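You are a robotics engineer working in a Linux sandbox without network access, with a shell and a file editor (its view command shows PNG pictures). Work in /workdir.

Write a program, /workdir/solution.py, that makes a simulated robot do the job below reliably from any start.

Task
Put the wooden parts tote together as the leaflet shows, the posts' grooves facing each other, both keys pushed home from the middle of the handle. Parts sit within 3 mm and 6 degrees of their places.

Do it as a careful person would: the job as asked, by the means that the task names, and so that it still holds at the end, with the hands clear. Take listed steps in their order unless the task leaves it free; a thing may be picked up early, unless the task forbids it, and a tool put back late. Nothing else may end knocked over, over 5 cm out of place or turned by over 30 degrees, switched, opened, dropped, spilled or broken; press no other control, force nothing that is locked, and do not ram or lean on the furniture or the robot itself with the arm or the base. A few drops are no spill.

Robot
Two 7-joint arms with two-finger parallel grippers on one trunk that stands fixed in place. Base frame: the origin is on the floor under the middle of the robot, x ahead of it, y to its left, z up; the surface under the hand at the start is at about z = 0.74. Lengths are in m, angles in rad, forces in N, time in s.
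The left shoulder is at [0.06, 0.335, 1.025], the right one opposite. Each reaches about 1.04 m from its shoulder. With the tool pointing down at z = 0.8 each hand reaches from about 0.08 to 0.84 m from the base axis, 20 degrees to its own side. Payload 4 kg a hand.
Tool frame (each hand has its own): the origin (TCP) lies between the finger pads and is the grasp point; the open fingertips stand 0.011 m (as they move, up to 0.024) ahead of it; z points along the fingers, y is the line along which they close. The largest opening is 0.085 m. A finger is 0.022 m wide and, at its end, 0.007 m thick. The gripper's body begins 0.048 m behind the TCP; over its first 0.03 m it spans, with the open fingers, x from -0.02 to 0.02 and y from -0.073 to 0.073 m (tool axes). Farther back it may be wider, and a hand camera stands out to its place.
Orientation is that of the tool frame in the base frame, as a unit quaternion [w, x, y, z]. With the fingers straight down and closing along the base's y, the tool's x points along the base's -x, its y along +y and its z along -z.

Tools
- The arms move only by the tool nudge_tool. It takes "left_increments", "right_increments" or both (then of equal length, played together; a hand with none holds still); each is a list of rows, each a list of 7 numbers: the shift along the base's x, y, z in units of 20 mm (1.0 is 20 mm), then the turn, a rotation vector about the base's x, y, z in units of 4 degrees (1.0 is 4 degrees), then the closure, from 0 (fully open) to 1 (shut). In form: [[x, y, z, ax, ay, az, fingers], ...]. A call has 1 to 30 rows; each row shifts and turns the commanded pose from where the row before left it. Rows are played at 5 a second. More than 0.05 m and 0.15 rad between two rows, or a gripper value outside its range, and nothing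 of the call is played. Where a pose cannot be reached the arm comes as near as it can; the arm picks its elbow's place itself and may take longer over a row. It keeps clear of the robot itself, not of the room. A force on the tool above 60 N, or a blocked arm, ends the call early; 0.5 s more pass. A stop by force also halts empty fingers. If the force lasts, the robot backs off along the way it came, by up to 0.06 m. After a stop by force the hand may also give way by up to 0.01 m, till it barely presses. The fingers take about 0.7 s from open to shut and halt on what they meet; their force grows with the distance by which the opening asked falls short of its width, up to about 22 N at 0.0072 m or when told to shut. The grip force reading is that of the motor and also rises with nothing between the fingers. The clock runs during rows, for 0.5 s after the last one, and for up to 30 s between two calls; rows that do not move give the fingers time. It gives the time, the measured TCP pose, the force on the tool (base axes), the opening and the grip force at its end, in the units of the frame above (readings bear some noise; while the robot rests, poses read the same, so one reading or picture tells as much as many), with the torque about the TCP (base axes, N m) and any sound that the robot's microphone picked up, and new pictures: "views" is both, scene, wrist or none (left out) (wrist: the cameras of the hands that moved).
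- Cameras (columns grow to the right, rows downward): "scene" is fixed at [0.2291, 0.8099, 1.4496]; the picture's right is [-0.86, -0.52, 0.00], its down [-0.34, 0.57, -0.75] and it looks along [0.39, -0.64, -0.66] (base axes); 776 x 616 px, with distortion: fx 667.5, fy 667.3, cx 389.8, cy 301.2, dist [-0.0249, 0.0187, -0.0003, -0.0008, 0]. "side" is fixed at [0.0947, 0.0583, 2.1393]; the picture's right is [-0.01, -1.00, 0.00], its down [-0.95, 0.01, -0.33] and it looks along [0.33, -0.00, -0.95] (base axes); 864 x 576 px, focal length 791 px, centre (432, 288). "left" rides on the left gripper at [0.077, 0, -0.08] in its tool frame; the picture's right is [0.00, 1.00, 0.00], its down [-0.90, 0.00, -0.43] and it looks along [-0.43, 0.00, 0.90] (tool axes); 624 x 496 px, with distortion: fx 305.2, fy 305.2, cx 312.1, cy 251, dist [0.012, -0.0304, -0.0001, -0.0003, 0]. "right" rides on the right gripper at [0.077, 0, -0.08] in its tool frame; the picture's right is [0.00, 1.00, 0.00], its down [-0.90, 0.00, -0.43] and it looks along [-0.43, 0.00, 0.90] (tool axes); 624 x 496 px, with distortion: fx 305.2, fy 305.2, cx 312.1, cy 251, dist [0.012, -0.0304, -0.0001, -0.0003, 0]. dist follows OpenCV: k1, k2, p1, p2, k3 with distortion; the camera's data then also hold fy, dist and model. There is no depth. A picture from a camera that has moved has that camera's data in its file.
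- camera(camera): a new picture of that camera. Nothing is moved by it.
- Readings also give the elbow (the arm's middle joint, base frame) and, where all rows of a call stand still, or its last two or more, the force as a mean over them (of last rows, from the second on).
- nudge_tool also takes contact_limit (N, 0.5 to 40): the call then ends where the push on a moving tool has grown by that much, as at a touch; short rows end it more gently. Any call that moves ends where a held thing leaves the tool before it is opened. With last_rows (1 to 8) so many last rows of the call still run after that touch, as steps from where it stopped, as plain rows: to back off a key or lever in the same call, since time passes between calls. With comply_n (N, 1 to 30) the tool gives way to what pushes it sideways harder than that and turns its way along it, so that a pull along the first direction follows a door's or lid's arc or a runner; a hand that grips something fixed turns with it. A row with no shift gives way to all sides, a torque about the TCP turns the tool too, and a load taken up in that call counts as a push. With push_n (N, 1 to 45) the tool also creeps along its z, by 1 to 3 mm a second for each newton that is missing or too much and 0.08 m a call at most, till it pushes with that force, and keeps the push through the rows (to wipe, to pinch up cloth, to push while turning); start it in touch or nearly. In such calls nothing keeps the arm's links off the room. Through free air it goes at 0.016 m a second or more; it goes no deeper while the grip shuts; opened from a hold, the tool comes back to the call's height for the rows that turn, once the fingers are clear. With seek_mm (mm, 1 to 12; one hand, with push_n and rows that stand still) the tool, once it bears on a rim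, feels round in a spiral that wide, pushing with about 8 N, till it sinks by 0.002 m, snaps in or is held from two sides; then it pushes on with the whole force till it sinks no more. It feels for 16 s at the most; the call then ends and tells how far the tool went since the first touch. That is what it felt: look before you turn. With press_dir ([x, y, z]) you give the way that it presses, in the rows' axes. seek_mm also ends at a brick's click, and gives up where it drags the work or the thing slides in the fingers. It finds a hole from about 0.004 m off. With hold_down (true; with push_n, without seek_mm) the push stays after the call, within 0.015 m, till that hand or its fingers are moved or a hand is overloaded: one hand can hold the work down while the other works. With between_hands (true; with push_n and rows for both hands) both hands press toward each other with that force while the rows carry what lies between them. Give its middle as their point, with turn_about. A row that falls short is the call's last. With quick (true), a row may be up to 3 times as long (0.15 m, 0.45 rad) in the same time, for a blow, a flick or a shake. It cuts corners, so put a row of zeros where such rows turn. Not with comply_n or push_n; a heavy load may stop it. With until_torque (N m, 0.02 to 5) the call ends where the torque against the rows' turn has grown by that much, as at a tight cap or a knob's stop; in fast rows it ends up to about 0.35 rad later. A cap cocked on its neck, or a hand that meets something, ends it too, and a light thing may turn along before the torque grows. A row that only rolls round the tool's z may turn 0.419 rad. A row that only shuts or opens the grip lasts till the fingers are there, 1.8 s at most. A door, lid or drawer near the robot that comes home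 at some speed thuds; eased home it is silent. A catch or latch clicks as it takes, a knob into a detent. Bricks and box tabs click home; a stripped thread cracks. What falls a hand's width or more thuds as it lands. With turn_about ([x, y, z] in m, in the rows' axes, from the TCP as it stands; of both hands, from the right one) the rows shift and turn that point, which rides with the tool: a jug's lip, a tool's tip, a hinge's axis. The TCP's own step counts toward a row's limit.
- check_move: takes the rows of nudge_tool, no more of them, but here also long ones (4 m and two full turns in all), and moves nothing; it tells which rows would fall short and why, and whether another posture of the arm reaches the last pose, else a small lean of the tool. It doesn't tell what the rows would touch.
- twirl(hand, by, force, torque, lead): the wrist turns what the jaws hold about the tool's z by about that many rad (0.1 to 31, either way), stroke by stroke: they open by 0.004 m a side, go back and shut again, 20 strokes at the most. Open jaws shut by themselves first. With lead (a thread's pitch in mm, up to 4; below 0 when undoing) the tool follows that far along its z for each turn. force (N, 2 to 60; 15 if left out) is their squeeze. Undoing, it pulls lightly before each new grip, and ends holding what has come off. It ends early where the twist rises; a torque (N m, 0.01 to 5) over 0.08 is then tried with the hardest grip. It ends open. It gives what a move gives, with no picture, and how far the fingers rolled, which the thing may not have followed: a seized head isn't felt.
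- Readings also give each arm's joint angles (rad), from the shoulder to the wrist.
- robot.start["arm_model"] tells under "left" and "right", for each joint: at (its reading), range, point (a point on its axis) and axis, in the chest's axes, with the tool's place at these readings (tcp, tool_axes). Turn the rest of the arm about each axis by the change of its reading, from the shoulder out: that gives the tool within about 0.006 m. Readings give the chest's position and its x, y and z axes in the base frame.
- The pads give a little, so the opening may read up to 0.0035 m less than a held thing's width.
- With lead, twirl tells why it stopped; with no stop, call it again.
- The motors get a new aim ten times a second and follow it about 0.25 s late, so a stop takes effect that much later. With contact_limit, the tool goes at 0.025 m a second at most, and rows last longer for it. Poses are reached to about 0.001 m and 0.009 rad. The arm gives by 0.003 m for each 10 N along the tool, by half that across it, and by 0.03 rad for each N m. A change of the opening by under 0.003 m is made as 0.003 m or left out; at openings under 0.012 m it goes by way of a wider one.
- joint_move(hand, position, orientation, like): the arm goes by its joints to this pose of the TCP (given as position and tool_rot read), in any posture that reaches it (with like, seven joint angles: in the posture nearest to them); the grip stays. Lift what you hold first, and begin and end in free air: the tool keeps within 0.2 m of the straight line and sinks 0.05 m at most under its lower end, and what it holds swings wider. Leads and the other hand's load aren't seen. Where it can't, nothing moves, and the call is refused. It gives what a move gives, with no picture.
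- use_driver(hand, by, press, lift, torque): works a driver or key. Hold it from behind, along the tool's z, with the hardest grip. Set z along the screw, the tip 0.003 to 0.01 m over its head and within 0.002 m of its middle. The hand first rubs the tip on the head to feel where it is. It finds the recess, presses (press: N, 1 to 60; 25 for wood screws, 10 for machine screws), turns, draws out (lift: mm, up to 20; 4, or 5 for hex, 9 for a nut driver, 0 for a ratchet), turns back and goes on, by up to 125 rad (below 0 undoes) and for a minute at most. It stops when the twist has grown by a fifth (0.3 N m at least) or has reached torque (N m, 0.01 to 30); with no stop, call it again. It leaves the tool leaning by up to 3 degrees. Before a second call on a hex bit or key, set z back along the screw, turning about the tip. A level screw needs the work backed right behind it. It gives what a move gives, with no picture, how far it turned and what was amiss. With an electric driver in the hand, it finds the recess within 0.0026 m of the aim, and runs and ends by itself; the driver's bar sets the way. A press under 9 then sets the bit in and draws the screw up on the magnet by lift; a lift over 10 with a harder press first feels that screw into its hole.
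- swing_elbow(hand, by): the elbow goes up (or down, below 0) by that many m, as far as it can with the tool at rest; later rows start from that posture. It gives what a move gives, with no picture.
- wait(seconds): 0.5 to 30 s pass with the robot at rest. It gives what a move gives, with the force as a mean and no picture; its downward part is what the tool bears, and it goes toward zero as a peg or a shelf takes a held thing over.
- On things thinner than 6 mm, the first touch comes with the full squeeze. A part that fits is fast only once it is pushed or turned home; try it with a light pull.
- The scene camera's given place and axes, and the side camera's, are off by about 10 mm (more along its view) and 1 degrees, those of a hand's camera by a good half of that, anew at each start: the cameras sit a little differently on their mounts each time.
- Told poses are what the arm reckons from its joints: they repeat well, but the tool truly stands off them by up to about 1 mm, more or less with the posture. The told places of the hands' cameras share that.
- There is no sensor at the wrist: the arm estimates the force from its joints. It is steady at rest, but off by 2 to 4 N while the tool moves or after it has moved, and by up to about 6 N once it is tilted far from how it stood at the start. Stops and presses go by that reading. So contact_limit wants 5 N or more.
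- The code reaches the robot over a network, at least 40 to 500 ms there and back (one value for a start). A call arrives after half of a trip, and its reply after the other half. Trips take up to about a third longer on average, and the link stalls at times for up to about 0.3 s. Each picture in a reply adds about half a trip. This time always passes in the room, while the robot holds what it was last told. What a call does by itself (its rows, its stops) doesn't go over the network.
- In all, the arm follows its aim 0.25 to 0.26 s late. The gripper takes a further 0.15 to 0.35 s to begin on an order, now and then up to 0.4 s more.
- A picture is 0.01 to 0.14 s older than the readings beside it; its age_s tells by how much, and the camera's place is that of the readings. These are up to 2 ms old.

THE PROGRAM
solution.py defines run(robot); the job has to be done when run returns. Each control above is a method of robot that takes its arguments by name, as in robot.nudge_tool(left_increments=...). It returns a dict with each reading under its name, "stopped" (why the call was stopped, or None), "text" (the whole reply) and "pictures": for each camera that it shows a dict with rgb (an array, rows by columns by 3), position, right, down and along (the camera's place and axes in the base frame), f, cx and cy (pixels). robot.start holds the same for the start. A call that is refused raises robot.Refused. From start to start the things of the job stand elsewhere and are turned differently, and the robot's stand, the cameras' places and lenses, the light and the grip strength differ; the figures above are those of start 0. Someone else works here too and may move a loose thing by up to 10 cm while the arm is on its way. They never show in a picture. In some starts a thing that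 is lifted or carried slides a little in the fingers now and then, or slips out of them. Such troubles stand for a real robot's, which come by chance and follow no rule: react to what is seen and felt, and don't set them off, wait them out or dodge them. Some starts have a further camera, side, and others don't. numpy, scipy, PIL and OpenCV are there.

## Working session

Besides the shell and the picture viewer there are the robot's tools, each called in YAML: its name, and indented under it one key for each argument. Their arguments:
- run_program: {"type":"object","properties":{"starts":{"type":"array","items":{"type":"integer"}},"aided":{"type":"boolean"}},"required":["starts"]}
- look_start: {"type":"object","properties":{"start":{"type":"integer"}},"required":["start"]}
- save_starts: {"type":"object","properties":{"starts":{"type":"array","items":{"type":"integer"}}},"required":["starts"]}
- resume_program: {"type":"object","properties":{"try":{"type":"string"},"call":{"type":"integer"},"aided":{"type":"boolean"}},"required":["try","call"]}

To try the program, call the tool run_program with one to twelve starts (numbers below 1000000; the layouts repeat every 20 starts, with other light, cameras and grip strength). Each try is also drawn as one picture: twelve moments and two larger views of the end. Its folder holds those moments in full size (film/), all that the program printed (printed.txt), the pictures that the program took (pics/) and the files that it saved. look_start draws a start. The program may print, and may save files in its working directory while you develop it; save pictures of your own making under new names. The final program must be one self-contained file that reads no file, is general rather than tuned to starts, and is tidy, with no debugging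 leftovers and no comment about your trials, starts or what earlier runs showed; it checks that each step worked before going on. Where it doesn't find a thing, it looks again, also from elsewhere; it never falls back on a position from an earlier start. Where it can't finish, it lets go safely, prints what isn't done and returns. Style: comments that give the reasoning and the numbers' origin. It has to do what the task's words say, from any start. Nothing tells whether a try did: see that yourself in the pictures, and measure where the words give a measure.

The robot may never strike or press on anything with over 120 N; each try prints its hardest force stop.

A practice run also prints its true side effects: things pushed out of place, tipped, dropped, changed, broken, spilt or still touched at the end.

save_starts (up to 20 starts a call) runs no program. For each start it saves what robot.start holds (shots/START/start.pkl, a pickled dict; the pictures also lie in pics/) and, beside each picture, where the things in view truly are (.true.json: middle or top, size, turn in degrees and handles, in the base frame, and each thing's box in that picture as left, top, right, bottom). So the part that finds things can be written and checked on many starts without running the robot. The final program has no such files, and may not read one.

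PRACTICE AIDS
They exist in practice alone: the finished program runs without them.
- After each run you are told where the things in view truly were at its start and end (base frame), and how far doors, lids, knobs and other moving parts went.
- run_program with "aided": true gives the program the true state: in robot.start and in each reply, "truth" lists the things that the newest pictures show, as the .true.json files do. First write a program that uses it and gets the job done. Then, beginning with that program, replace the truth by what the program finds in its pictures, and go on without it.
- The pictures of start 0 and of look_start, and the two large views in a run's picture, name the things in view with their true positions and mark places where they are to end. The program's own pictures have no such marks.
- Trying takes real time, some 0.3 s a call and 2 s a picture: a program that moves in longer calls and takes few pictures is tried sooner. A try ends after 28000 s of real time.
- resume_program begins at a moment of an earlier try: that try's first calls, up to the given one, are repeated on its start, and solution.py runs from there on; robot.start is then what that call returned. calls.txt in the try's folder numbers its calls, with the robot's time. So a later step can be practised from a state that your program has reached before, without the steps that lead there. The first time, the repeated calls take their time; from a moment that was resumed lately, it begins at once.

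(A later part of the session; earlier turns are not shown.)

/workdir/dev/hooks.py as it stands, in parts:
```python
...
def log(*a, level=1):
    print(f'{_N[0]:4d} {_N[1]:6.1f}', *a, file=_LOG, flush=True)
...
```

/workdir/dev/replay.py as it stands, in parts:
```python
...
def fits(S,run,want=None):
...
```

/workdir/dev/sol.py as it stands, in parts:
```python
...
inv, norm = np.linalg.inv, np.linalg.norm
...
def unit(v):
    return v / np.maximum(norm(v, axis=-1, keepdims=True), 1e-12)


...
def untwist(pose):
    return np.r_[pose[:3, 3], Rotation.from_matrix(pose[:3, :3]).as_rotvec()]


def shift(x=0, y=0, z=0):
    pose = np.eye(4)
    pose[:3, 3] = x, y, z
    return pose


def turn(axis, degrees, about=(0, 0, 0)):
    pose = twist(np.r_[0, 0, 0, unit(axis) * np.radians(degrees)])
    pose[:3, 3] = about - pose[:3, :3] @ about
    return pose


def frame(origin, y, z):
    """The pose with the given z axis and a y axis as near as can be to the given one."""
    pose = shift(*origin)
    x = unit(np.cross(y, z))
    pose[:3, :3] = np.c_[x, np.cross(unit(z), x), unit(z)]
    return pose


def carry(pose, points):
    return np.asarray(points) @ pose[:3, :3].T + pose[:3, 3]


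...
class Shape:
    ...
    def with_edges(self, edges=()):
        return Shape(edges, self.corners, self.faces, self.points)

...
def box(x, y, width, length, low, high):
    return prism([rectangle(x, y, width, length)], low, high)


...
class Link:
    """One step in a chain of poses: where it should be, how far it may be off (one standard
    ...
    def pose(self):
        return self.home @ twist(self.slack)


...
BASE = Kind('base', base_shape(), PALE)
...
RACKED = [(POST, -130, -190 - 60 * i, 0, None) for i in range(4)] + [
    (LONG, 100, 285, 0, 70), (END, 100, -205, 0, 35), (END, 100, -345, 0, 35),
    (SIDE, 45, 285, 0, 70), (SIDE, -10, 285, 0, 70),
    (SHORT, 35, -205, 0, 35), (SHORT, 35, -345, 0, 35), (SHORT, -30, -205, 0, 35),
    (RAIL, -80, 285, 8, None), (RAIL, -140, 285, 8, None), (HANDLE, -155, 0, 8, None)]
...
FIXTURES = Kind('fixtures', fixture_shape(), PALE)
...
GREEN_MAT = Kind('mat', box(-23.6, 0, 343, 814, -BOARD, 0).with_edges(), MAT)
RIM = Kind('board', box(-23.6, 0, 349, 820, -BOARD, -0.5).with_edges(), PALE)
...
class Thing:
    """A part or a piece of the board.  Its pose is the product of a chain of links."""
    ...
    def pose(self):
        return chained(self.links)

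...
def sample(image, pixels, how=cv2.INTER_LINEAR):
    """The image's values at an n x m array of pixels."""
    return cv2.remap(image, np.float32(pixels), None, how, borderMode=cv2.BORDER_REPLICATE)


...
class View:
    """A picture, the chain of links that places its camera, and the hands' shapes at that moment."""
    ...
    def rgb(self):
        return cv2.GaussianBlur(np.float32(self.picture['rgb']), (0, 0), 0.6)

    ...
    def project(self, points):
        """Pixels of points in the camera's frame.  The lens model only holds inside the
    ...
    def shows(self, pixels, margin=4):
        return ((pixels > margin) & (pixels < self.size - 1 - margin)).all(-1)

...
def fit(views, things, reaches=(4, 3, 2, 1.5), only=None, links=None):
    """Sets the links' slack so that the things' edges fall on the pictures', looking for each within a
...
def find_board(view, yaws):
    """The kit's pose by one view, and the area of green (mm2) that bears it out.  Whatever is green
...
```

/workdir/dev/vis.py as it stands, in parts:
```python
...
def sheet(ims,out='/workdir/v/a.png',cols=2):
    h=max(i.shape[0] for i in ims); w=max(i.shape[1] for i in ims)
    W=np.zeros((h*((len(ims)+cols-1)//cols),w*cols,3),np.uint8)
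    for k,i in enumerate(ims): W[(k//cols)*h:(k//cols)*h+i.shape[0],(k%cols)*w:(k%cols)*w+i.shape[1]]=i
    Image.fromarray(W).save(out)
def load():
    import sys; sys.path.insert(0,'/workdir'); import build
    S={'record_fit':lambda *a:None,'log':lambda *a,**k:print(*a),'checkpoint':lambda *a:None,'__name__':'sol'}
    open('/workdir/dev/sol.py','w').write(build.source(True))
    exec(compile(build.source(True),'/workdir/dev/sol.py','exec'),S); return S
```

```bash
cd /workdir/runs; for r in 006_start9 007_start1 007_start2 010_start1; do echo $r; tail -1 $r/log.txt; stat -c '%y %n' $r/solution.py $r/log.txt $r/film.png; done; grep -n -i -B6 -A1 'left the tool' 006_start9/log.txt | cut -c1-220 | head -30; grep -c PLAN 007*/log.txt; ls 010_start1/pics | wc -l; ls 010_start1/pics | grep png | tr '\n' ' '; cat ../dev/vis.py ../dev/replay.py
```

```text
006_start9
  30   80.8 END real 72 cpu 11
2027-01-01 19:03:53.473518560 +0000 006_start9/solution.py
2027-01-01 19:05:06.439976582 +0000 006_start9/log.txt
1970-01-01 00:00:00.000000000 +0000 006_start9/film.png
007_start1
 290  541.7 END real 700 cpu 31
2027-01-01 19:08:17.871984657 +0000 007_start1/solution.py
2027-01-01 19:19:58.412014204 +0000 007_start1/log.txt
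1970-01-01 00:00:00.000000000 +0000 007_start1/film.png
007_start2
 347  583.7 END real 764 cpu 36
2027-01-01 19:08:18.095279012 +0000 007_start2/solution.py
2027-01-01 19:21:02.380016902 +0000 007_start2/log.txt
1970-01-01 00:00:00.000000000 +0000 007_start2/film.png
010_start1
 764 2059.1 END real 1639 cpu 159
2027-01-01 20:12:38.583667186 +0000 010_start1/solution.py
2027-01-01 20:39:58.580307622 +0000 010_start1/log.txt
1970-01-01 00:00:00.000000000 +0000 010_start1/film.png
46-left_finger_gap: 0.0852
47-left_finger_force: 0.1
48-left_joint angles: [-0.133, 0.091, 0.091, 1.688, -0.012, 1.36, 1.792]
49-left_elbow: [0.097, 0.34, 1.4441]
50-right_position: [0.3868, -0.2895, 0.9618]
51-right_tool_rot: [0.0, 0.995, 0.0, -0.
52:  30   80.8    play right 27  err [-187.6 -412.4   70.1] 89.92 F [-2.4  1.1 -0.9] gap 0.0 swivel -3 roll 4 stopped in row 5 (right hand): the held thing left the tool; the commanded pose is now the measured one
53-  30   80.8 END real 72 cpu 11
007_start1/log.txt:7
007_start2/log.txt:9
572
000_left.png 000_right.png 000_scene.png 000_side.png 007_left.png 011_left.png 014_left.png 016_left.png 021_right.png 024_right.png 026_right.png 031_right.png 035_right.png 047_right.png 048_left.png 051_right.png 052_left.png 059_right.png 060_left.png 064_right.png 065_left.png 070_right.png 080_right.png 081_left.png 083_right.png 084_left.png 090_right.png 091_left.png 095_right.png 096_left.png 101_right.png 111_right.png 112_left.png 114_right.png 115_left.png 120_right.png 121_left.png 124_right.png 125_left.png 128_right.png 138_right.png 139_left.png 141_right.png 142_left.png 148_right.png 149_left.png 152_right.png 153_left.png 159_left.png 169_left.png 170_right.png 173_left.png 174_right.png 179_left.png 180_right.png 183_left.png 184_right.png 189_right.png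 198_right.png 199_left.png 201_right.png 202_left.png 208_right.png 209_left.png 212_right.png 213_left.png 216_right.png 227_right.png 229_right.png 233_left.png 236_right.png 239_left.png 241_left.png 245_right.png 247_right.png 249_right.png 251_right.png 254_right.png 257_right.png 262_left.png 264_left.png 266_left.png 269_right.png 271_right.png 274_right.png 277_left.png 279_left.png 281_left.png 283_left.png 287_left.png 289_left.png 294_right.png 296_right.png 301_left.png 304_right.png 307_left.png 309_left.png 313_right.png 315_right.png 317_right.png 319_right.png 321_right.png 324_right.png 329_left.png 331_left.png 333_left.png 337_right.png 340_right.png 342_right.png 346_left.png 348_left.png 350_left.png 352_left.png 356_left.png 358_left.png 363_right.png 365_right.png 368_left.png 372_right.png 375_left.png 377_left.png 380_right.png 382_right.png 384_right.png 386_right.png 389_right.png 392_right.png 397_left.png 399_left.png 401_left.png 405_right.png 407_right.png 409_right.png 412_left.png 414_left.png 416_left.png 418_left.png 420_left.png 422_left.png 425_left.png 427_left.png 430_left.png 435_right.png 437_right.png 441_left.png 445_right.png 448_left.png 450_left.png 453_right.png 455_right.png 457_right.png 459_right.png 461_right.png 465_right.png 469_left.png 471_left.png 473_left.png 476_right.png 478_right.png 481_right.png 486_left.png 488_left.png 490_left.png 492_left.png 495_left.png 497_left.png 502_right.png 504_right.png 508_left.png 511_right.png 514_left.png 516_left.png 519_right.png 521_right.png 523_right.png 525_right.png 527_right.png 531_right.png 536_left.png 538_left.png 540_left.png 543_right.png 546_right.png 548_right.png 551_left.png 555_left.png 557_left.png 559_left.png 562_left.png 564_left.png 569_right.png 571_right.png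 574_left.png 577_right.png 581_left.png 583_left.png 586_right.png 588_right.png 590_right.png 592_right.png 594_right.png 597_right.png 601_left.png 604_left.png 606_left.png 609_right.png 611_right.png 613_right.png 617_left.png 619_left.png 621_left.png 623_left.png 626_left.png 628_left.png 634_right.png 636_right.png 639_left.png 642_right.png 645_left.png 647_left.png 650_right.png 652_right.png 655_right.png 657_right.png 659_right.png 662_right.png 668_left.png 670_left.png 672_left.png 675_right.png 677_right.png 679_right.png 682_left.png 685_left.png 687_left.png 689_left.png 692_left.png 694_left.png 700_right.png 702_right.png 705_left.png 708_right.png 711_left.png 713_left.png 716_right.png 718_right.png 721_right.png 723_right.png 725_right.png 728_right.png 733_left.png 735_left.png 737_left.png 740_right.png 742_right.png 744_right.png 747_left.png 750_left.png 752_left.png 754_left.png 757_left.png 759_left.png 764_right.png 767_right.png 770_left.png 773_right.png 776_left.png 778_left.png 781_right.png 784_right.png 786_right.png 788_right.png 790_right.png 793_right.png 797_left.png 800_left.png 802_left.png 805_right.png 807_right.png 809_right.png 812_left.png 815_left.png 817_left.png 819_left.png 822_left.png 824_left.png """dev helpers: overlay of marks on a view"""
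import numpy as np, cv2
from PIL import Image
def overlay(S, view, things, scale=2, crop=None, hands=False):
    m=S['Marks'](view,things); blockers=view.hands
    im=cv2.resize(np.clip(view.rgb,0,255).astype(np.uint8),None,fx=scale,fy=scale,interpolation=cv2.INTER_CUBIC)
    if len(m.owner):
        f=m.found(); px=m.pixels
        for (u,v),w,ok in zip((px+.5)*scale-.5,m.weight,f):
            if w==0: continue
            c=(255,255,0) if w<.2 else ((0,255,0) if ok>.5 else (255,0,0))
            im[int(round(v)),int(round(u))]=c
            if scale>=2 and w>=.2: im[int(round(v))+1,int(round(u))]=c; im[int(round(v)),int(round(u))+1]=c
    if hands:
        for cs in S['carry'](np.linalg.inv(view.pose),blockers.corners):
            if cs[:,2].min()>5:
                h=cv2.convexHull(((view.project(cs)+.5)*scale).astype(np.int32)); cv2.polylines(im,[h],True,(255,0,255),1)
    if crop: x0,y0,x1,y1=[int(c*scale) for c in crop]; im=im[y0:y1,x0:x1]
    return im
def sheet(ims,out='/workdir/v/a.png',cols=2):
    h=max(i.shape[0] for i in ims); w=max(i.shape[1] for i in ims)
    W=np.zeros((h*((len(ims)+cols-1)//cols),w*cols,3),np.uint8)
    for k,i in enumerate(ims): W[(k//cols)*h:(k//cols)*h+i.shape[0],(k%cols)*w:(k%cols)*w+i.shape[1]]=i
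    Image.fromarray(W).save(out)
def load():
    import sys; sys.path.insert(0,'/workdir'); import build
    S={'record_fit':lambda *a:None,'log':lambda *a,**k:print(*a),'checkpoint':lambda *a:None,'__name__':'sol'}
    open('/workdir/dev/sol.py','w').write(build.source(True))
    exec(compile(build.source(True),'/workdir/dev/sol.py','exec'),S); return S
"""loads the fits recorded in a run, with their pictures"""
import pickle,zlib,io,glob,os,re,numpy as np,json
from PIL import Image
def pictures(run):
    calls=[int(l.split()[0]) for l in open(f'/workdir/runs/{run}/calls.txt') if l.split()[-1]=='camera']
    files=sorted((f for f in glob.glob(f'/workdir/runs/{run}/pics/*.png') if not os.path.basename(f).startswith('000')),key=lambda f:int(os.path.basename(f).split('_')[0]))
    return dict(zip(calls[len(calls)-len(files):],files))
def fits(S,run,want=None):
    m=pictures(run)
    class U(pickle.Unpickler):
        def persistent_load(s,p):
            if p[0]=='pic':
                n,c=p[1].split('_'); f=m.get(int(n)) or f'/workdir/runs/{run}/pics/000_{c}.png'
                return dict(p[2],rgb=np.array(Image.open(f).convert('RGB')),file=f)
            if p[0]=='g': return S[p[1].replace('_Job','Job')]
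    f=open(f'/workdir/runs/{run}/fits.pkl','rb')
    while True:
        try: n,d=pickle.load(f)
        except EOFError: return
        if want is None or want(n):
            o=U(io.BytesIO(zlib.decompress(d))).load()
            for v in o[0]:
                for k in('rgb','colours'): v.__dict__.pop(k,None)
            yield n,o
```

```bash
cd /workdir/dev; cat > l1.py <<'E'
import vis,replay,numpy as np
S=vis.load(); globals().update({k:v for k,v in S.items() if k[:2]!='__'})
ims=[];import pickle
for n,(views,things,reaches,only) in replay.fits(S,'010_start1',lambda n:186<n<248):
    kit=things[0].links[0].pose
    for v in views:
        p=inv(kit)@v.pose; print(n,v.picture['file'][-14:],p[:3,3].round(),p[:3,2].round(2))
        ims.append(np.array(v.picture['rgb'])[::2,::2])
vis.sheet(ims[:20],cols=4)
E
python3 l1.py; sed -n 1,110p ../src/20_vision.py
```

```text
192 /227_right.png [  95. -151.  244.] [-0.24 -0.41 -0.88]
194 /229_right.png [  -5. -253.  245.] [-0.24 -0.41 -0.88]
197 s/233_left.png [-29. -88. 244.] [ 0.    0.47 -0.88]
200 /236_right.png [ -50. -432.  244.] [ 0.   -0.47 -0.88]
203 s/239_left.png [-50. 242. 244.] [ 0.    0.47 -0.88]
205 s/241_left.png [-50. 432. 245.] [ 0.    0.47 -0.88]
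212 /245_right.png [  51. -140.  245.] [-0.   -0.47 -0.88]
212 /247_right.png [  50. -413.  183.] [ 0.   0.8 -0.6]
212 /249_right.png [ 127. -273.  244.] [-0.41  0.24 -0.88]
219 /251_right.png [  27. -375.  243.] [-0.41  0.24 -0.88]
219 /254_right.png [-141. -171.  185.] [ 0.4  -0.69 -0.6 ]
219 /257_right.png [-251. -449.  235.] [ 0.69  0.4  -0.6 ]
227 s/262_left.png [-30. -89. 244.] [ 0.    0.47 -0.88]
227 s/264_left.png [ 13.  76. 244.] [-0.24 -0.41 -0.88]
227 s/266_left.png [-108.   44.  245.] [ 0.23 -0.29 -0.93]
234 /269_right.png [ -49. -433.  245.] [-0.   -0.46 -0.89]
234 /271_right.png [-142. -361.  184.] [ 0.4  -0.69 -0.6 ]
234 /274_right.png [  43. -361.  184.] [-0.4  -0.69 -0.6 ]
241 s/277_left.png [-51. 241. 244.] [ 0.    0.47 -0.88]
241 s/279_left.png [ 43. 489. 184.] [-0.47 -0.53 -0.7 ]
241 s/281_left.png [-251.  447.  232.] [ 0.69 -0.4  -0.6 ]


# ---------------------------------------------------------------- seeing
# A colour is judged by its tint, (log R/G, log B/G), which shade hardly changes.  These are
# the kit's tints under a neutral light, in the order PALE, WALNUT, BLUE, MAT, UNKNOWN.

TINTS = np.array([[0.09, -0.21], [0.26, -0.26], [-0.49, 0.27], [-0.32, -0.09], [0, 0]])
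MARK_ERROR = 0.6      # px; neighbouring marks err alike, so each counts as no better than this


def tint_of(rgb):
    logs = np.log(rgb + 10.)
    return logs[..., ::2] - logs[..., 1:2]


def sample(image, pixels, how=cv2.INTER_LINEAR):
    """The image's values at an n x m array of pixels."""
    return cv2.remap(image, np.float32(pixels), None, how, borderMode=cv2.BORDER_REPLICATE)


def cast(shape, rays):
    """Where rays (x, y, 1) from the origin first meet a shape: depth, block (-1: none), normal."""
    z = shape.corners[..., 2]
    flat = shape.corners[..., :2] / np.maximum(z, 1)[..., None]
    straddles = (z.min(1) < 1)[:, None]
    low, high = np.where(straddles, -9, flat.min(1)), np.where(straddles, 9, flat.max(1))
    near = np.tile(z.max(1) > 1, (len(rays), 1))
    for k in range(2):
        near &= (rays[:, k, None] > low[:, k]) & (rays[:, k, None] < high[:, k])
    i, j = np.nonzero(near)
    faces = shape.faces[j]
    rate = np.einsum('nfk,nk->nf', faces[..., :3], rays[i]) + 1e-12
    crossing = -faces[..., 3] / rate
    entries = np.where(rate < 0, crossing, 0)
    enter = entries.max(1)
    hits = np.flatnonzero((enter > 0) & (enter < np.where(rate > 0, crossing, np.inf).min(1)))
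    hits = hits[np.argsort(enter[hits])]
    met, first = np.unique(i[hits], return_index=True)
    hits = hits[first]
    depth, block, normal = np.full(len(rays), 1e6), np.full(len(rays), -1), np.zeros((len(rays), 3))
    depth[met], block[met], normal[met] = enter[hits], j[hits], faces[hits, entries[hits].argmax(1), :3]
    return depth, block, normal


class View:
    """A picture, the chain of links that places its camera, and the hands' shapes at that moment."""

    def __init__(self, picture, hands, *links):
        self.picture, self.hands, self.links = picture, hands, links
        self.size = np.array(picture['rgb'].shape[1::-1])
        self.focal = np.array([picture['f'], picture.get('fy', picture['f'])])
        self.centre = np.array([picture['cx'], picture['cy']])
        self.lens = np.array(picture.get('dist', np.zeros(5)), float)

    @property
    def pose(self):
        return chained(self.links)

    def rgb(self):
        return cv2.GaussianBlur(np.float32(self.picture['rgb']), (0, 0), 0.6)

    def colours(self):
        """Which of the kit's colours each pixel has.  The mat serves to take out the light's cast."""
        rgb = cv2.GaussianBlur(self.rgb, (0, 0), 0.6)
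        tint = tint_of(rgb)
        on_mat = norm(tint - TINTS[MAT], axis=2) < 0.12
        if on_mat.mean() > 0.02:
            tint -= np.median(tint[on_mat], axis=0) - TINTS[MAT]
        red, blue = tint[..., 0], tint[..., 1]
        # Pale wood turns yellow-brown in the shade, but never as red as walnut.
        walnut = (red > 0.1) & (red < 0.5) & (red + 0.5 * blue > 0.06) & (blue > -0.45)
        pale = (red > 0) & (blue < -0.11) | (rgb[..., 0] > 245)
        return np.select([(red < -0.2) & (blue > 0.12), (red < -0.14) & (blue < 0.04), walnut, pale],
                         [BLUE, MAT, WALNUT, PALE], UNKNOWN)

    def project(self, points):
        """Pixels of points in the camera's frame.  The lens model only holds inside the
        picture, so it is cut off at the corners' radius."""
        x, y = np.moveaxis(points[..., :2] / np.maximum(points[..., 2:], 1), -1, 0)
        k1, k2, p1, p2, k3 = self.lens
        r = np.minimum(x * x + y * y, 2)
        gain = 1 + r * (k1 + r * (k2 + r * k3))
        return np.stack([x * gain + 2 * p1 * x * y + p2 * (r + 2 * x * x),
                         y * gain + 2 * p2 * x * y + p1 * (r + 2 * y * y)], -1) * self.focal + self.centre

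    def rays(self, pixels):
        rays = np.c_[(pixels - self.centre) / self.focal, np.ones(len(pixels))]
        for _ in range(4):
            rays[:, :2] += (pixels - self.project(rays)) / self.focal
        return rays

    def on_plane(self, pixels, z):
        """Where the pixels' rays meet a level plane."""
        rays = self.rays(pixels) @ self.pose[:3, :3].T
        return self.pose[:3, 3] + rays * ((z - self.pose[2, 3]) / np.minimum(rays[:, 2:], -1e-3))

    def shows(self, pixels, margin=4):
        return ((pixels > margin) & (pixels < self.size - 1 - margin)).all(-1)

    def scene(self, things):
        """All solids in the camera's frame, and each block's owner: a thing's number, the next
        number for the hands, and, in a last entry that stands for no block, -1."""
        shapes = [thing.solid for thing in things] + [self.hands]
        owners = np.repeat(np.arange(len(shapes)), [len(shape.faces) for shape in shapes])
        return join(*shapes).at(inv(self.pose)), np.r_[owners, -1]


def leverage(links, points, pull, columns):
```

View /workdir/v/a.png

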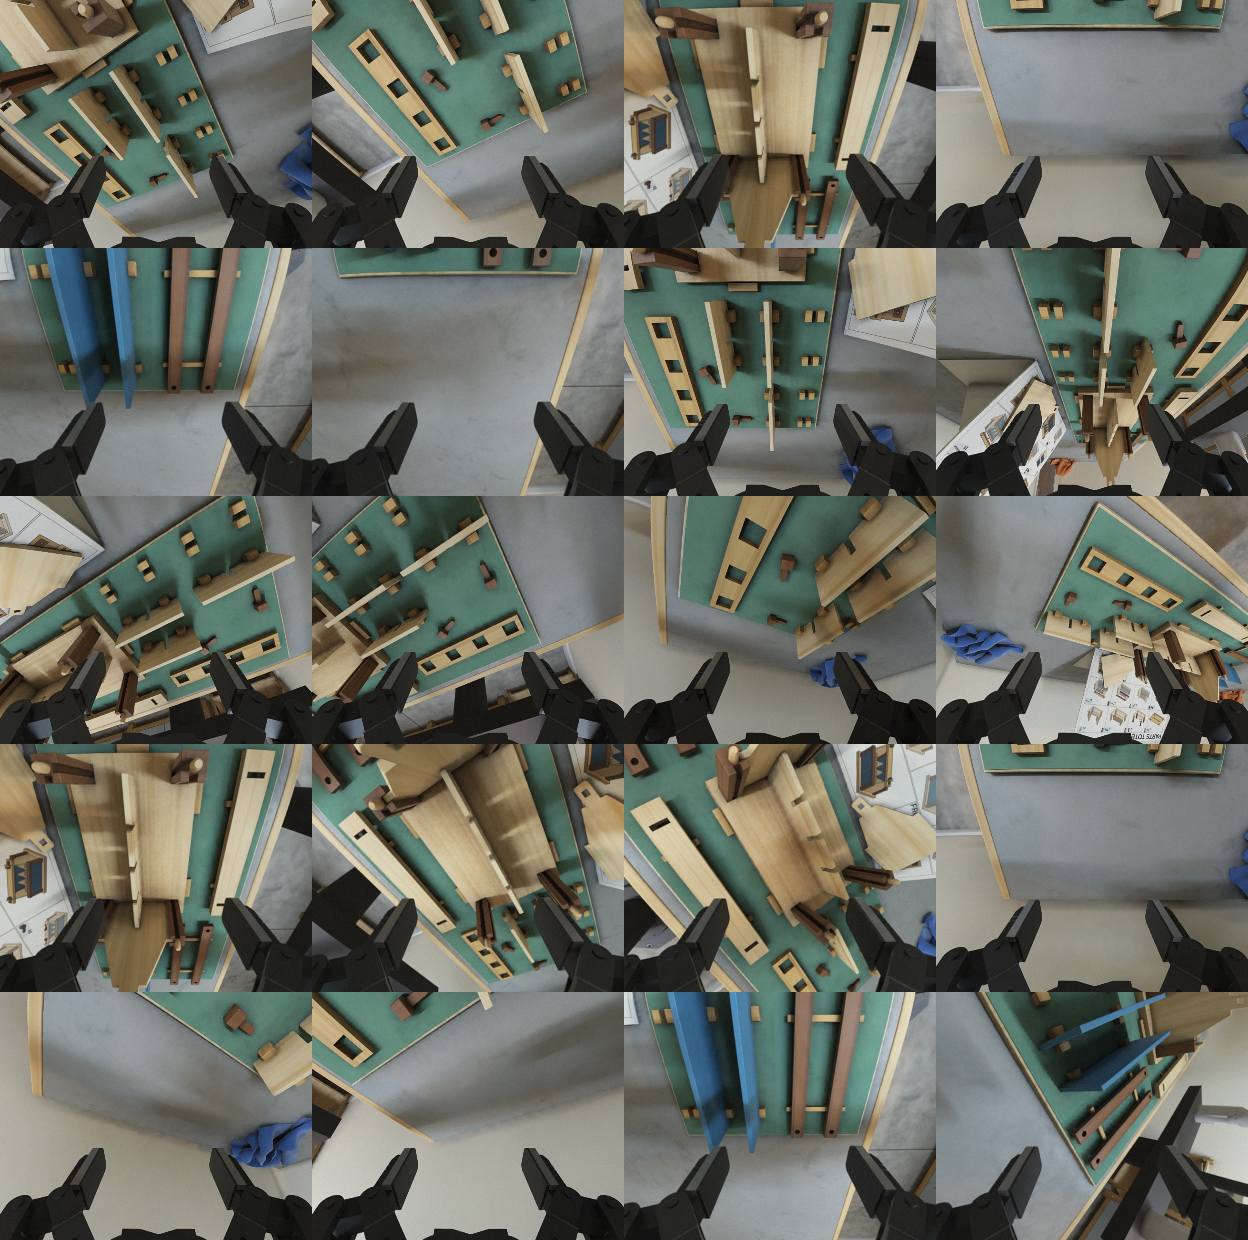

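```bash
cd /workdir/dev; cat starts.py; cat > l2.py <<'E'
import vis,starts,numpy as np,cv2
S=vis.load(); globals().update({k:v for k,v in S.items() if k[:2]!='__'})
ims=[]
for i in range(20):
    s,k,keys=starts.load(i); p=s['pictures']['scene']
    eye=frame(1000*np.array(p['position']),p['down'],p['along']); v=View(p,None,Link(eye))
    c=v.project(carry(inv(eye),np.array([k[0]+130,k[1],800.])))
    im=np.pad(np.array(p['rgb']),((200,200),(200,200),(0,0))); u,w=(c+200).astype(int)
    ims.append(cv2.resize(im[w-190:w+210,u-210:u+190],(250,250),interpolation=cv2.INTER_AREA))
vis.sheet(ims,cols=5)
E
python3 l2.py
```

```text
import pickle,json,numpy as np
def load(i):
    s=pickle.load(open(f'/workdir/shots/{i}/start.pkl','rb'))
    things=[]
    for c in s['pictures']:
        for t in json.load(open(f'/workdir/shots/{i}/pics/000_{c}.true.json'))['things']:
            if not any(t['centre']==u['centre'] for u in things): things.append(t)
    posts=[t for t in things if t['name']=='grooved post']; p0=max(posts,key=lambda t:t['centre'][1])
    kit=np.array(p0['centre'][:2])*1000+[130,190]
    return s,kit,[t for t in things if t['name']=='handle key']
```

View /workdir/v/a.png

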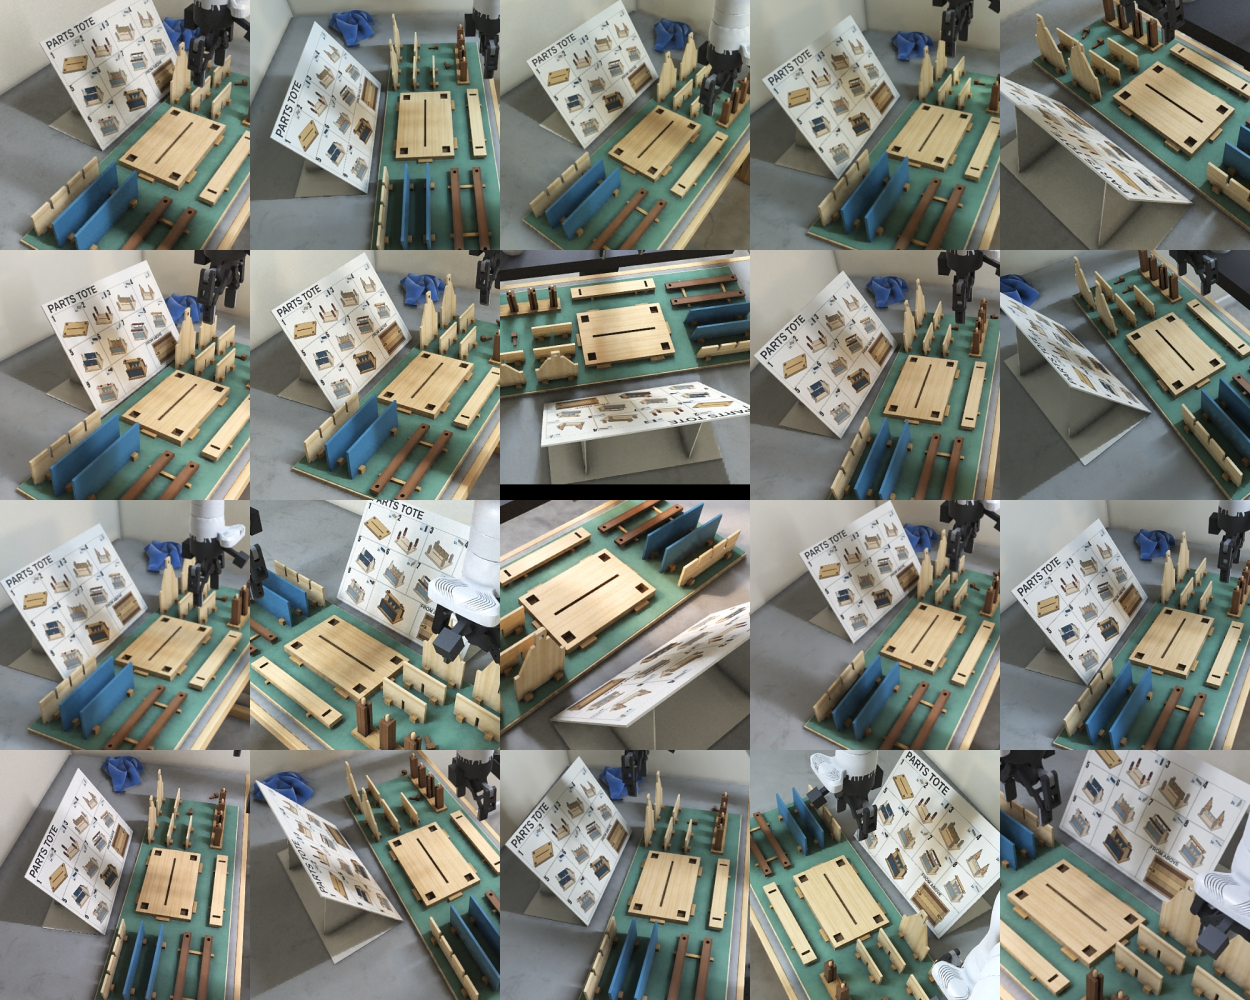

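```bash
cd /workdir; sed -n 110,321p src/20_vision.py; grep -n '^def \|^class \|    def ' src/00_geometry.py
```

```text
def leverage(links, points, pull, columns):
    """How far points that ride on a chain move along `pull` per unit of each free link's slack."""
    slopes, pivot = np.zeros((len(points), 6 * len(columns))), SAME
    for link in links:
        pivot = pivot @ link.pose
        if link in columns:
            slopes[:, columns[link]] = np.c_[pull @ pivot[:3, :3], np.cross(points - pivot[:3, 3], pull) @ pivot[:3, :3]]
    return slopes


def unknowns(links):
    """For the links that have play: their columns in the equations, and how firmly each unknown is held."""
    links = [link for link in dict.fromkeys(links) if link.play.any()]
    columns = {link: slice(6 * k, 6 * k + 6) for k, link in enumerate(links)}
    return columns, np.concatenate([np.maximum(link.play, 1e-6) ** -2 for link in links])


class Marks:
    """Points, about 5 px apart, along those edges of the things (or of one of them) that a view should show."""

    def __init__(self, view, things, only=None):
        self.view, self.things = view, things
        scene, owners = view.scene(things)
        edge_owner = np.repeat(np.arange(len(things)), [len(thing.kind.shape.edges) for thing in things])
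        start, span = scene.edges[:, 0], scene.edges[:, 1] - scene.edges[:, 0]
        nearest = np.maximum(norm(start + span / 2, axis=1) - norm(span, axis=1) / 3, 60)
        across = norm(np.cross(span, unit(start + span / 2)), axis=1)
        counts = np.clip(across * view.focal[0] / nearest / 5, 1, 80).astype(int)
        if only:
            counts[edge_owner != things.index(only)] = 0
        edge = np.repeat(np.arange(len(counts)), counts)
        share = (np.arange(len(edge)) - np.repeat(np.cumsum(counts) - counts, counts) + 0.5) / counts[edge]
        points = start[edge] + span[edge] * share[:, None]
        keep = np.flatnonzero((points[:, 2] > 20) & view.shows(view.project(points)))
        keep = keep[cast(scene, points[keep] / points[keep, 2:])[0] > points[keep, 2] - 0.3]
        edge, share = edge[keep], share[keep]
        self.owner = edge_owner[edge]
        ends = np.concatenate([thing.kind.shape.edges for thing in things])[edge]
        self.local = ends[:, 0] + (ends[:, 1] - ends[:, 0]) * share[:, None]
        self.direction = unit(ends[:, 1] - ends[:, 0])
        self.locate()

        # What lies to either side says how plain the edge will be, and which way its tint changes.
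        colours = np.array([thing.kind.colour for thing in things] + [UNKNOWN, UNKNOWN])
        (depth0, block0, face0), (depth1, block1, face1) = (
            cast(scene, view.rays(self.pixels + 0.7 * side * self.normals)) for side in (-1, 1))
        colour0, colour1 = colours[owners[block0]], colours[owners[block1]]
        self.step = unit(TINTS[colour1] - TINTS[colour0]) * ((colour0 != UNKNOWN) & (colour1 != UNKNOWN))[:, None]
        self.weight = np.select([colour0 != colour1, (face0 * face1).sum(1) < 0.9, abs(depth0 - depth1) > 4],
                                [1, 0.6, 0.3], 0)

        # Edges less than 3 px apart run together in the picture; only the plainest is to be trusted.
        i, j = cKDTree(self.pixels).query_pairs(5, output_type='ndarray').T
        gap = abs(((self.pixels[i] - self.pixels[j]) * self.normals[i]).sum(1))
        rivals = (abs((self.normals[i] * self.normals[j]).sum(1)) > 0.9) & (gap > 0.4) & (gap < 3)
        i, j = np.r_[i[rivals], j[rivals]], np.r_[j[rivals], i[rivals]]
        self.weight[i[self.weight[j] >= self.weight[i]]] *= 0.15

    def locate(self):
        """Brings the marks' points (in the camera's frame), pixels and normals up to date."""
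        to_camera = inv(self.view.pose)
        poses = np.array([to_camera @ thing.pose for thing in self.things])[self.owner]
        self.points = np.einsum('nij,nj->ni', poses[:, :3, :3], self.local) + poses[:, :3, 3]
        self.pixels = self.view.project(self.points)
        ahead = self.view.project(self.points + 0.1 * np.einsum('nij,nj->ni', poses[:, :3, :3], self.direction))
        self.normals = unit(ahead - self.pixels)[:, ::-1] * (-1, 1)

    def slopes(self, columns):
        """How many pixels each mark moves along its normal per unit of each unknown."""
        eye = self.view.pose
        pull = np.stack([((self.view.project(self.points + 0.01 * axis) - self.pixels) * self.normals).sum(1)
                         for axis in (X, Y, Z)], 1)
        pull, points = 100 * pull @ eye[:3, :3].T, carry(eye, self.points)
        slopes = -leverage(self.view.links, points, pull, columns)
        for k in np.unique(self.owner):
            rows = self.owner == k
            slopes[rows] += leverage(self.things[k].links, points[rows], pull[rows], columns)
        return slopes

    def profiles(self, reach):
        """Along each mark's normal, every half pixel: the offset, the picture's slope, and its
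        contrast where the slope has a peak.  A tint that changes the wrong way (a shadow, say) counts less."""
        steps = np.arange(-reach - 2, reach + 2.01, 0.5)
        spots = self.pixels[:, None] + steps[:, None] * self.normals[:, None]
        aside = 1.5 * self.normals[:, None, ::-1] * (-1, 1)
        rgb = sum(sample(self.view.rgb, spots + s * aside, cv2.INTER_CUBIC) for s in (-1, 0, 1)).clip(0) / 3
        slope = norm(rgb[:, 4:-2] - rgb[:, 2:-4], axis=2)
        contrast = slope / (rgb[:, 3:-3].mean(2) + 40)
        tints = tint_of(rgb)
        agrees = ((tints[:, 6:] - tints[:, :-6]) * self.step[:, None]).sum(2)
        contrast *= np.where(self.step.any(1)[:, None], np.clip(0.3 + agrees / 0.1, 0.15, 1), 1)
        contrast[:, 1:-1] *= (slope[:, 1:-1] >= slope[:, :-2]) & (slope[:, 1:-1] > slope[:, 2:])
        contrast[:, [0, -1]] = 0
        return steps[3:-3], slope, contrast

    def measure(self, reach):
        """For each mark, how far along its normal the picture's edge lies, and how plain it is."""
        steps, slope, contrast = self.profiles(reach)
        rows = np.arange(len(slope))
        best = (np.sqrt(contrast) * np.exp(-(steps / reach) ** 2))[:, 1:-1].argmax(1) + 1
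        before, at, after = (slope[rows, best + k] for k in (-1, 0, 1))
        offset = steps[best] + 0.25 * np.clip((before - after) / np.minimum(before - 2 * at + after, -1e-6), -1, 1)
        return offset, plainness(contrast[rows, best])

    def found(self):
        """For each mark, how surely the picture has an edge within a pixel of it."""
        self.locate()
        offset, plain = self.measure(1.5)
        return np.minimum(2 * plain, 1) * (abs(offset) < 1)


def plainness(contrast):
    """From 0 to 1.  The cameras' grain alone gives contrasts of up to about 0.03."""
    return np.clip((contrast - 0.03) / 0.1, 0, 1)


def marks_in(views, things, only=None):
    return [marks for marks in (Marks(view, things, only) for view in views) if len(marks.owner)]


Support = namedtuple('Support', 'found expected')


def support(all_marks, things):
    """For each thing, the weight of its marks that have an edge under them, and that of all."""
    tally = np.zeros((len(things), 2))
    for marks in all_marks:
        np.add.at(tally, marks.owner, np.c_[marks.found() * marks.weight, marks.weight])
    return {thing: Support(*row) for thing, row in zip(things, tally)}


def borne_out(views, things, thing):
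    """The share of a thing's edges that the views show.  A long part that has slid lengthwise still has
    most of its edges in place, so those across its length must show too."""
    marks = marks_in(views, things, thing)
    if not marks:
        return 0
    found, weight, across = map(np.concatenate, zip(*((m.found(), m.weight, abs(m.direction[:, 1]) < 0.5) for m in marks)))
    #DEV log('   borne out', round(found @ weight), round(weight.sum()), 'across', round(found @ (weight * across)), round(weight @ across), level=2)
    return min(found @ weight / (weight.sum() + 1), (found @ (weight * across) + 3) / (0.8 * weight @ across + 3))


def fit(views, things, reaches=(4, 3, 2, 1.5), only=None, links=None):
    """Sets the links' slack so that the things' edges fall on the pictures', looking for each within a
    shrinking reach (px).  All links with play take part, unless one thing or some links are named.
    Returns the support."""
    #DEV record_fit(views, things, reaches, only)
    columns, firmness = unknowns(links or ([only.own] if only else [link for item in (*views, *things) for link in item.links]))
    for k, reach in enumerate(reaches):
        if k % 2 == 0:
            all_marks = marks_in(views, things, only)
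        if not all_marks:
            break
        rows = []
        for marks in all_marks:
            marks.locate()
            rows.append((*marks.measure(reach), marks.weight, marks.slopes(columns)))
        offset, plain, weight, slopes = map(np.concatenate, zip(*rows))
        slack = np.concatenate([link.slack for link in columns])
        change = np.zeros(len(slack))
        for _ in range(4):
            trust = plain * weight / MARK_ERROR ** 2 / (1 + ((offset - slopes @ change) / (reach / 3)) ** 2)
            change = np.linalg.solve(slopes.T @ (slopes * trust[:, None]) + np.diag(firmness),
                                     slopes.T @ (trust * offset) - firmness * slack)
        for link, own in columns.items():
            link.slack = link.slack + change[own]
    return support(all_marks, things)


def vote(views, things, thing, moves):
    """Which of many moves of a thing's own link (rows of six numbers) lays the most of its marks on
    edges.  This reaches much farther than a fit.  Returns the move and its gain over staying."""
    reach = 45
    columns, _ = unknowns([thing.own])
    moves = np.r_[np.zeros((1, 6)), moves]
    score = np.zeros(len(moves))
    for marks in marks_in(views, things, thing):
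        steps, _, contrast = marks.profiles(reach)
        merit = np.float32(plainness(contrast) * marks.weight[:, None])
        merit = cv2.GaussianBlur(cv2.dilate(merit, np.ones((1, 5))), (5, 1), 1)
        spot = np.rint(np.float32(2 * marks.slopes(columns)) @ np.float32(moves.T)).astype(int) + len(steps) // 2
        score += np.take_along_axis(merit, spot.clip(0, len(steps) - 1), 1).sum(0)
    return moves[score.argmax()], score.max() - score[0]


@functools.cache
def bare_mat():
    """The board from above, 4 mm to a pixel and the kit's origin in the middle: 1 where the mat is bare."""
    image = np.zeros((256, 256), np.float32)
    covers = [FIXTURES.shape, BASE.shape] + [kind.shape.at(shift(x, y, z)) for kind, x, y, z, _ in RACKED]
    for shape, value in [(GREEN_MAT.shape, 1)] + [(shape, 0) for shape in covers]:
        for corners in shape.corners:
            cv2.fillConvexPoly(image, cv2.convexHull(np.int32(np.rint(corners[:, :2] / 4 + 127.5))), value)
    return cv2.GaussianBlur(image, (0, 0), 1.2)


def find_board(view, yaws):
    """The kit's pose by one view, and the area of green (mm2) that bears it out.  Whatever is green
    lies on the mat's own plane, so the green pixels are laid on that plane and the bare mat
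    is slid over them."""
    z, corner, size = TABLE_Z + BOARD, np.array([-350, -1100]), (460, 550)
    ground = np.stack(np.meshgrid(*(4. * np.arange(n) for n in size), [z]), -1)[:, :, 0] + (*corner, 0)
    points = carry(inv(view.pose), ground)
    pixels = view.project(points)
    green = sample(np.float32(view.colours == MAT), pixels) * (view.shows(pixels) & (points[..., 2] > 0))
    best = 0, SAME
    for yaw in yaws:
        pattern = cv2.warpAffine(bare_mat(), cv2.getRotationMatrix2D((127.5, 127.5), -yaw, 1), (256, 256))
        _, area, _, place = cv2.minMaxLoc(cv2.matchTemplate(np.float32(green), pattern, cv2.TM_CCORR))
        if 16 * area > best[0]:
            best = 16 * area, shift(*(corner + 4 * (np.array(place) + 127.5)), z) @ turn(Z, yaw)
    return best[::-1]
23:class Trouble(Exception):
29:def unit(v):
33:def twist(v):
41:def untwist(pose):
45:def shift(x=0, y=0, z=0):
51:def turn(axis, degrees, about=(0, 0, 0)):
57:def frame(origin, y, z):
65:def carry(pose, points):
69:def apart(a, b):
75:def line(a, b, step=25, angle=7):
85:class Shape:
92:    def __init__(self, edges, corners, faces, points):
98:    def at(self, pose):
101:    def with_edges(self, edges=()):
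104:    def grown(self, by):
110:    def bounds(self):
113:    def distance(self, points, horizon):
130:def join(*shapes):
134:def prism(loops, low, high):
161:def rectangle(x, y, width, length):
165:def circle(x, y, diameter, sides=8):
171:def mirrored(half):
175:def box(x, y, width, length, low, high):
179:def sheet(loops, thickness):
184:def clearance(moving, pose, fixed, horizon):
195:class Link:
199:    def __init__(self, home, play=(0,) * 6):
202:    def set(self, home, play=(0,) * 6):
208:    def pose(self):
212:def chained(links):
```

```bash
cd /workdir/dev; cat > l3.py <<'E'
import vis,starts,numpy as np,cv2,sys
from scipy.optimize import minimize
S=vis.load(); globals().update({k:v for k,v in S.items() if k[:2]!='__'})
ims=[]
def quad(p):
    x,y,yaw,tilt,w,h=p
    return carry(shift(x,y,-14)@turn(Z,yaw)@turn(Y,-tilt),np.array([(0,-w/2,0),(0,w/2,0),(h,w/2,0),(h,-w/2,0)]))
for i in map(int,sys.argv[1:]):
    s,k,keys=starts.load(i); kit=Link(shift(*k,754))
    things=[Thing(kd,kit) for kd in(GREEN_MAT,RIM,FIXTURES,BASE)]+[Thing(kd,kit,Link(shift(x,y,z))) for kd,x,y,z,_ in RACKED]
    views=[]
    for c in s['pictures']:
        p=s['pictures'][c]; eye=frame(1000*np.array(p['position']),p['down'],p['along'])
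        arm=Link(eye,(30,30,30,3,3,3)); v=View(p,box(0,0,1,1,0,1).with_edges(),arm)
        seen,area=find_board(v,np.arange(-4,5))
        if area<30000: continue
        arm.slack=untwist(inv(eye)@kit.pose@inv(seen)@eye)
        r=fit([v],things,(10,8,6,4,3,2,2),links=[arm]); f,e=np.sum(list(r.values()),0)
        if f>.5*e: views.append((c,v))
    grads=[]
    for c,v in views:
        g=np.log(v.rgb.min(2)+20); grads.append(g)
    def cost(p,blur):
        q=carry(kit.pose,quad(p)); t=np.linspace(.02,.98,40)[:,None]; tot=0
        for (c,v),g in zip(views,gs):
            for a,b in zip(q,np.roll(q,-1,0)):
                pts=a+(b-a)*t; inward=unit(np.cross(np.cross(q[1]-q[0],q[3]-q[0]),b-a))
                cam=carry(inv(v.pose),pts); p0=v.project(cam); n=v.project(carry(inv(v.pose),pts+inward))-p0
                d=unit(v.project(carry(inv(v.pose),pts+unit(b-a)))-p0); n=unit(n-d*(n*d).sum(1)[:,None])
                ok=v.shows(p0)&(cam[:,2]>0)
                tot+=(np.clip(sample(g,(p0+n*blur)[None])-sample(g,(p0-n*blur)[None]),-.3,.3)[0]*ok).sum()
        return -tot
    rng=np.random.default_rng(0); best=np.array([190,0,0,55,420,297.])
    for blur,sc in((8,1),(4,.5),(2,.2),(1,.07)):
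        gs=[cv2.GaussianBlur(g,(0,0),blur*.7) for g in grads]
        res=[minimize(cost,x0,(blur,),method='Nelder-Mead',options=dict(initial_simplex=np.r_[[x0],x0+np.diag([20,30,6,6,30,30])*sc],maxfev=250)) for x0 in [best]+[best+rng.normal(size=6)*np.array([15,20,6,5,20,20])*sc for _ in range(1)]]
        r=min(res,key=lambda r:r.fun); best=r.x
    print(i,k,[c for c,_ in views],best.round(1),round(r.fun,1),flush=True)
    v=dict(views).get('scene',views[0][1]); im=np.array(v.picture['rgb']).copy()
    cv2.polylines(im,[np.int32(v.project(carry(inv(v.pose)@kit.pose,quad(best))))],True,(255,0,0),1); ims.append(im[::2,::2] if 0 else cv2.resize(im,None,fx=.5,fy=.5,interpolation=cv2.INTER_AREA))
vis.sheet(ims,cols=3,out=f'/workdir/v/l{sys.argv[1]}.png')
E
(timeout 560 python3 l3.py 0 1 3 5 8 13 > /tmp/a.txt &  timeout 560 python3 l3.py 2 6 10 14 15 18 > /tmp/b.txt; wait); cat /tmp/a.txt /tmp/b.txt
```

```text
0 [615. 120.] ['scene', 'right', 'left', 'side'] [155.9  -8.3  -1.3  45.4 399.5 281.4] -45.6
1 [615.  20.] ['scene', 'right', 'left', 'side'] [ 1.560e+02  9.000e+00 -1.000e-01  6.090e+01  4.235e+02  3.060e+02] -112.0
3 [615.  20.] ['scene', 'right', 'left', 'side'] [173.5  29.2   3.2  60.8 422.4 304. ] -102.6
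5 [565.  20.] ['scene', 'right', 'left', 'side'] [198.3 -35.6  25.3  25.4 516.5 272.8] -22.3
8 [665.  20.] ['scene', 'right', 'left', 'side'] [162.8   3.   -3.9  60.9 422.3 304. ] -110.0
13 [465.  20.] ['scene', 'right', 'left', 'side'] [178.9  12.2  -5.6  88.1 361.9 310.8] -55.2
2 [565. -30.] ['scene', 'right', 'left', 'side'] [175.3  16.6   2.6  60.8 428.5 303.7] -53.7
6 [615. 120.] ['scene', 'right', 'left', 'side'] [164.2 -10.9   1.3  60.9 421.3 304.4] -109.9
10 [615. -30.] ['scene', 'right', 'left', 'side'] [162.8  26.7   1.3  61.1 421.9 304.3] -97.4
14 [515.  20.] ['scene', 'right', 'left', 'side'] [161.8  19.6   2.3  60.8 421.9 304. ] -102.6
15 [665.  20.] ['scene', 'right', 'left', 'side'] [168.3  -3.    2.4  61.1 422.  303.8] -101.7
18 [515.  70.] ['scene', 'right', 'left', 'side'] [169.9 -12.3   3.4  60.4 422.2 305.4] -89.4
```

```bash
cd /workdir/dev; cat > l4.py <<'E'
import vis,starts,numpy as np,cv2,sys
S=vis.load(); globals().update({k:v for k,v in S.items() if k[:2]!='__'})
ims=[]
for i in range(20):
    s,k,keys=starts.load(i); c='side' if 'side' in s['pictures'] else 'scene'; p=s['pictures'][c]
    eye=frame(1000*np.array(p['position']),p['down'],p['along']); v=View(p,None,Link(eye))
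    g=np.stack(np.meshgrid(np.arange(600,-300,-5.),np.arange(900,-700,-5.),[740.],indexing='ij'),-1)[:,:,0]+(*k,0)
    px=v.project(carry(inv(eye),g)); im=sample(np.array(p['rgb']),px)*v.shows(px)[...,None]
    ims.append(im.astype(np.uint8))
vis.sheet(ims,cols=4)
E
python3 l4.py
```

```text
(no output)
```

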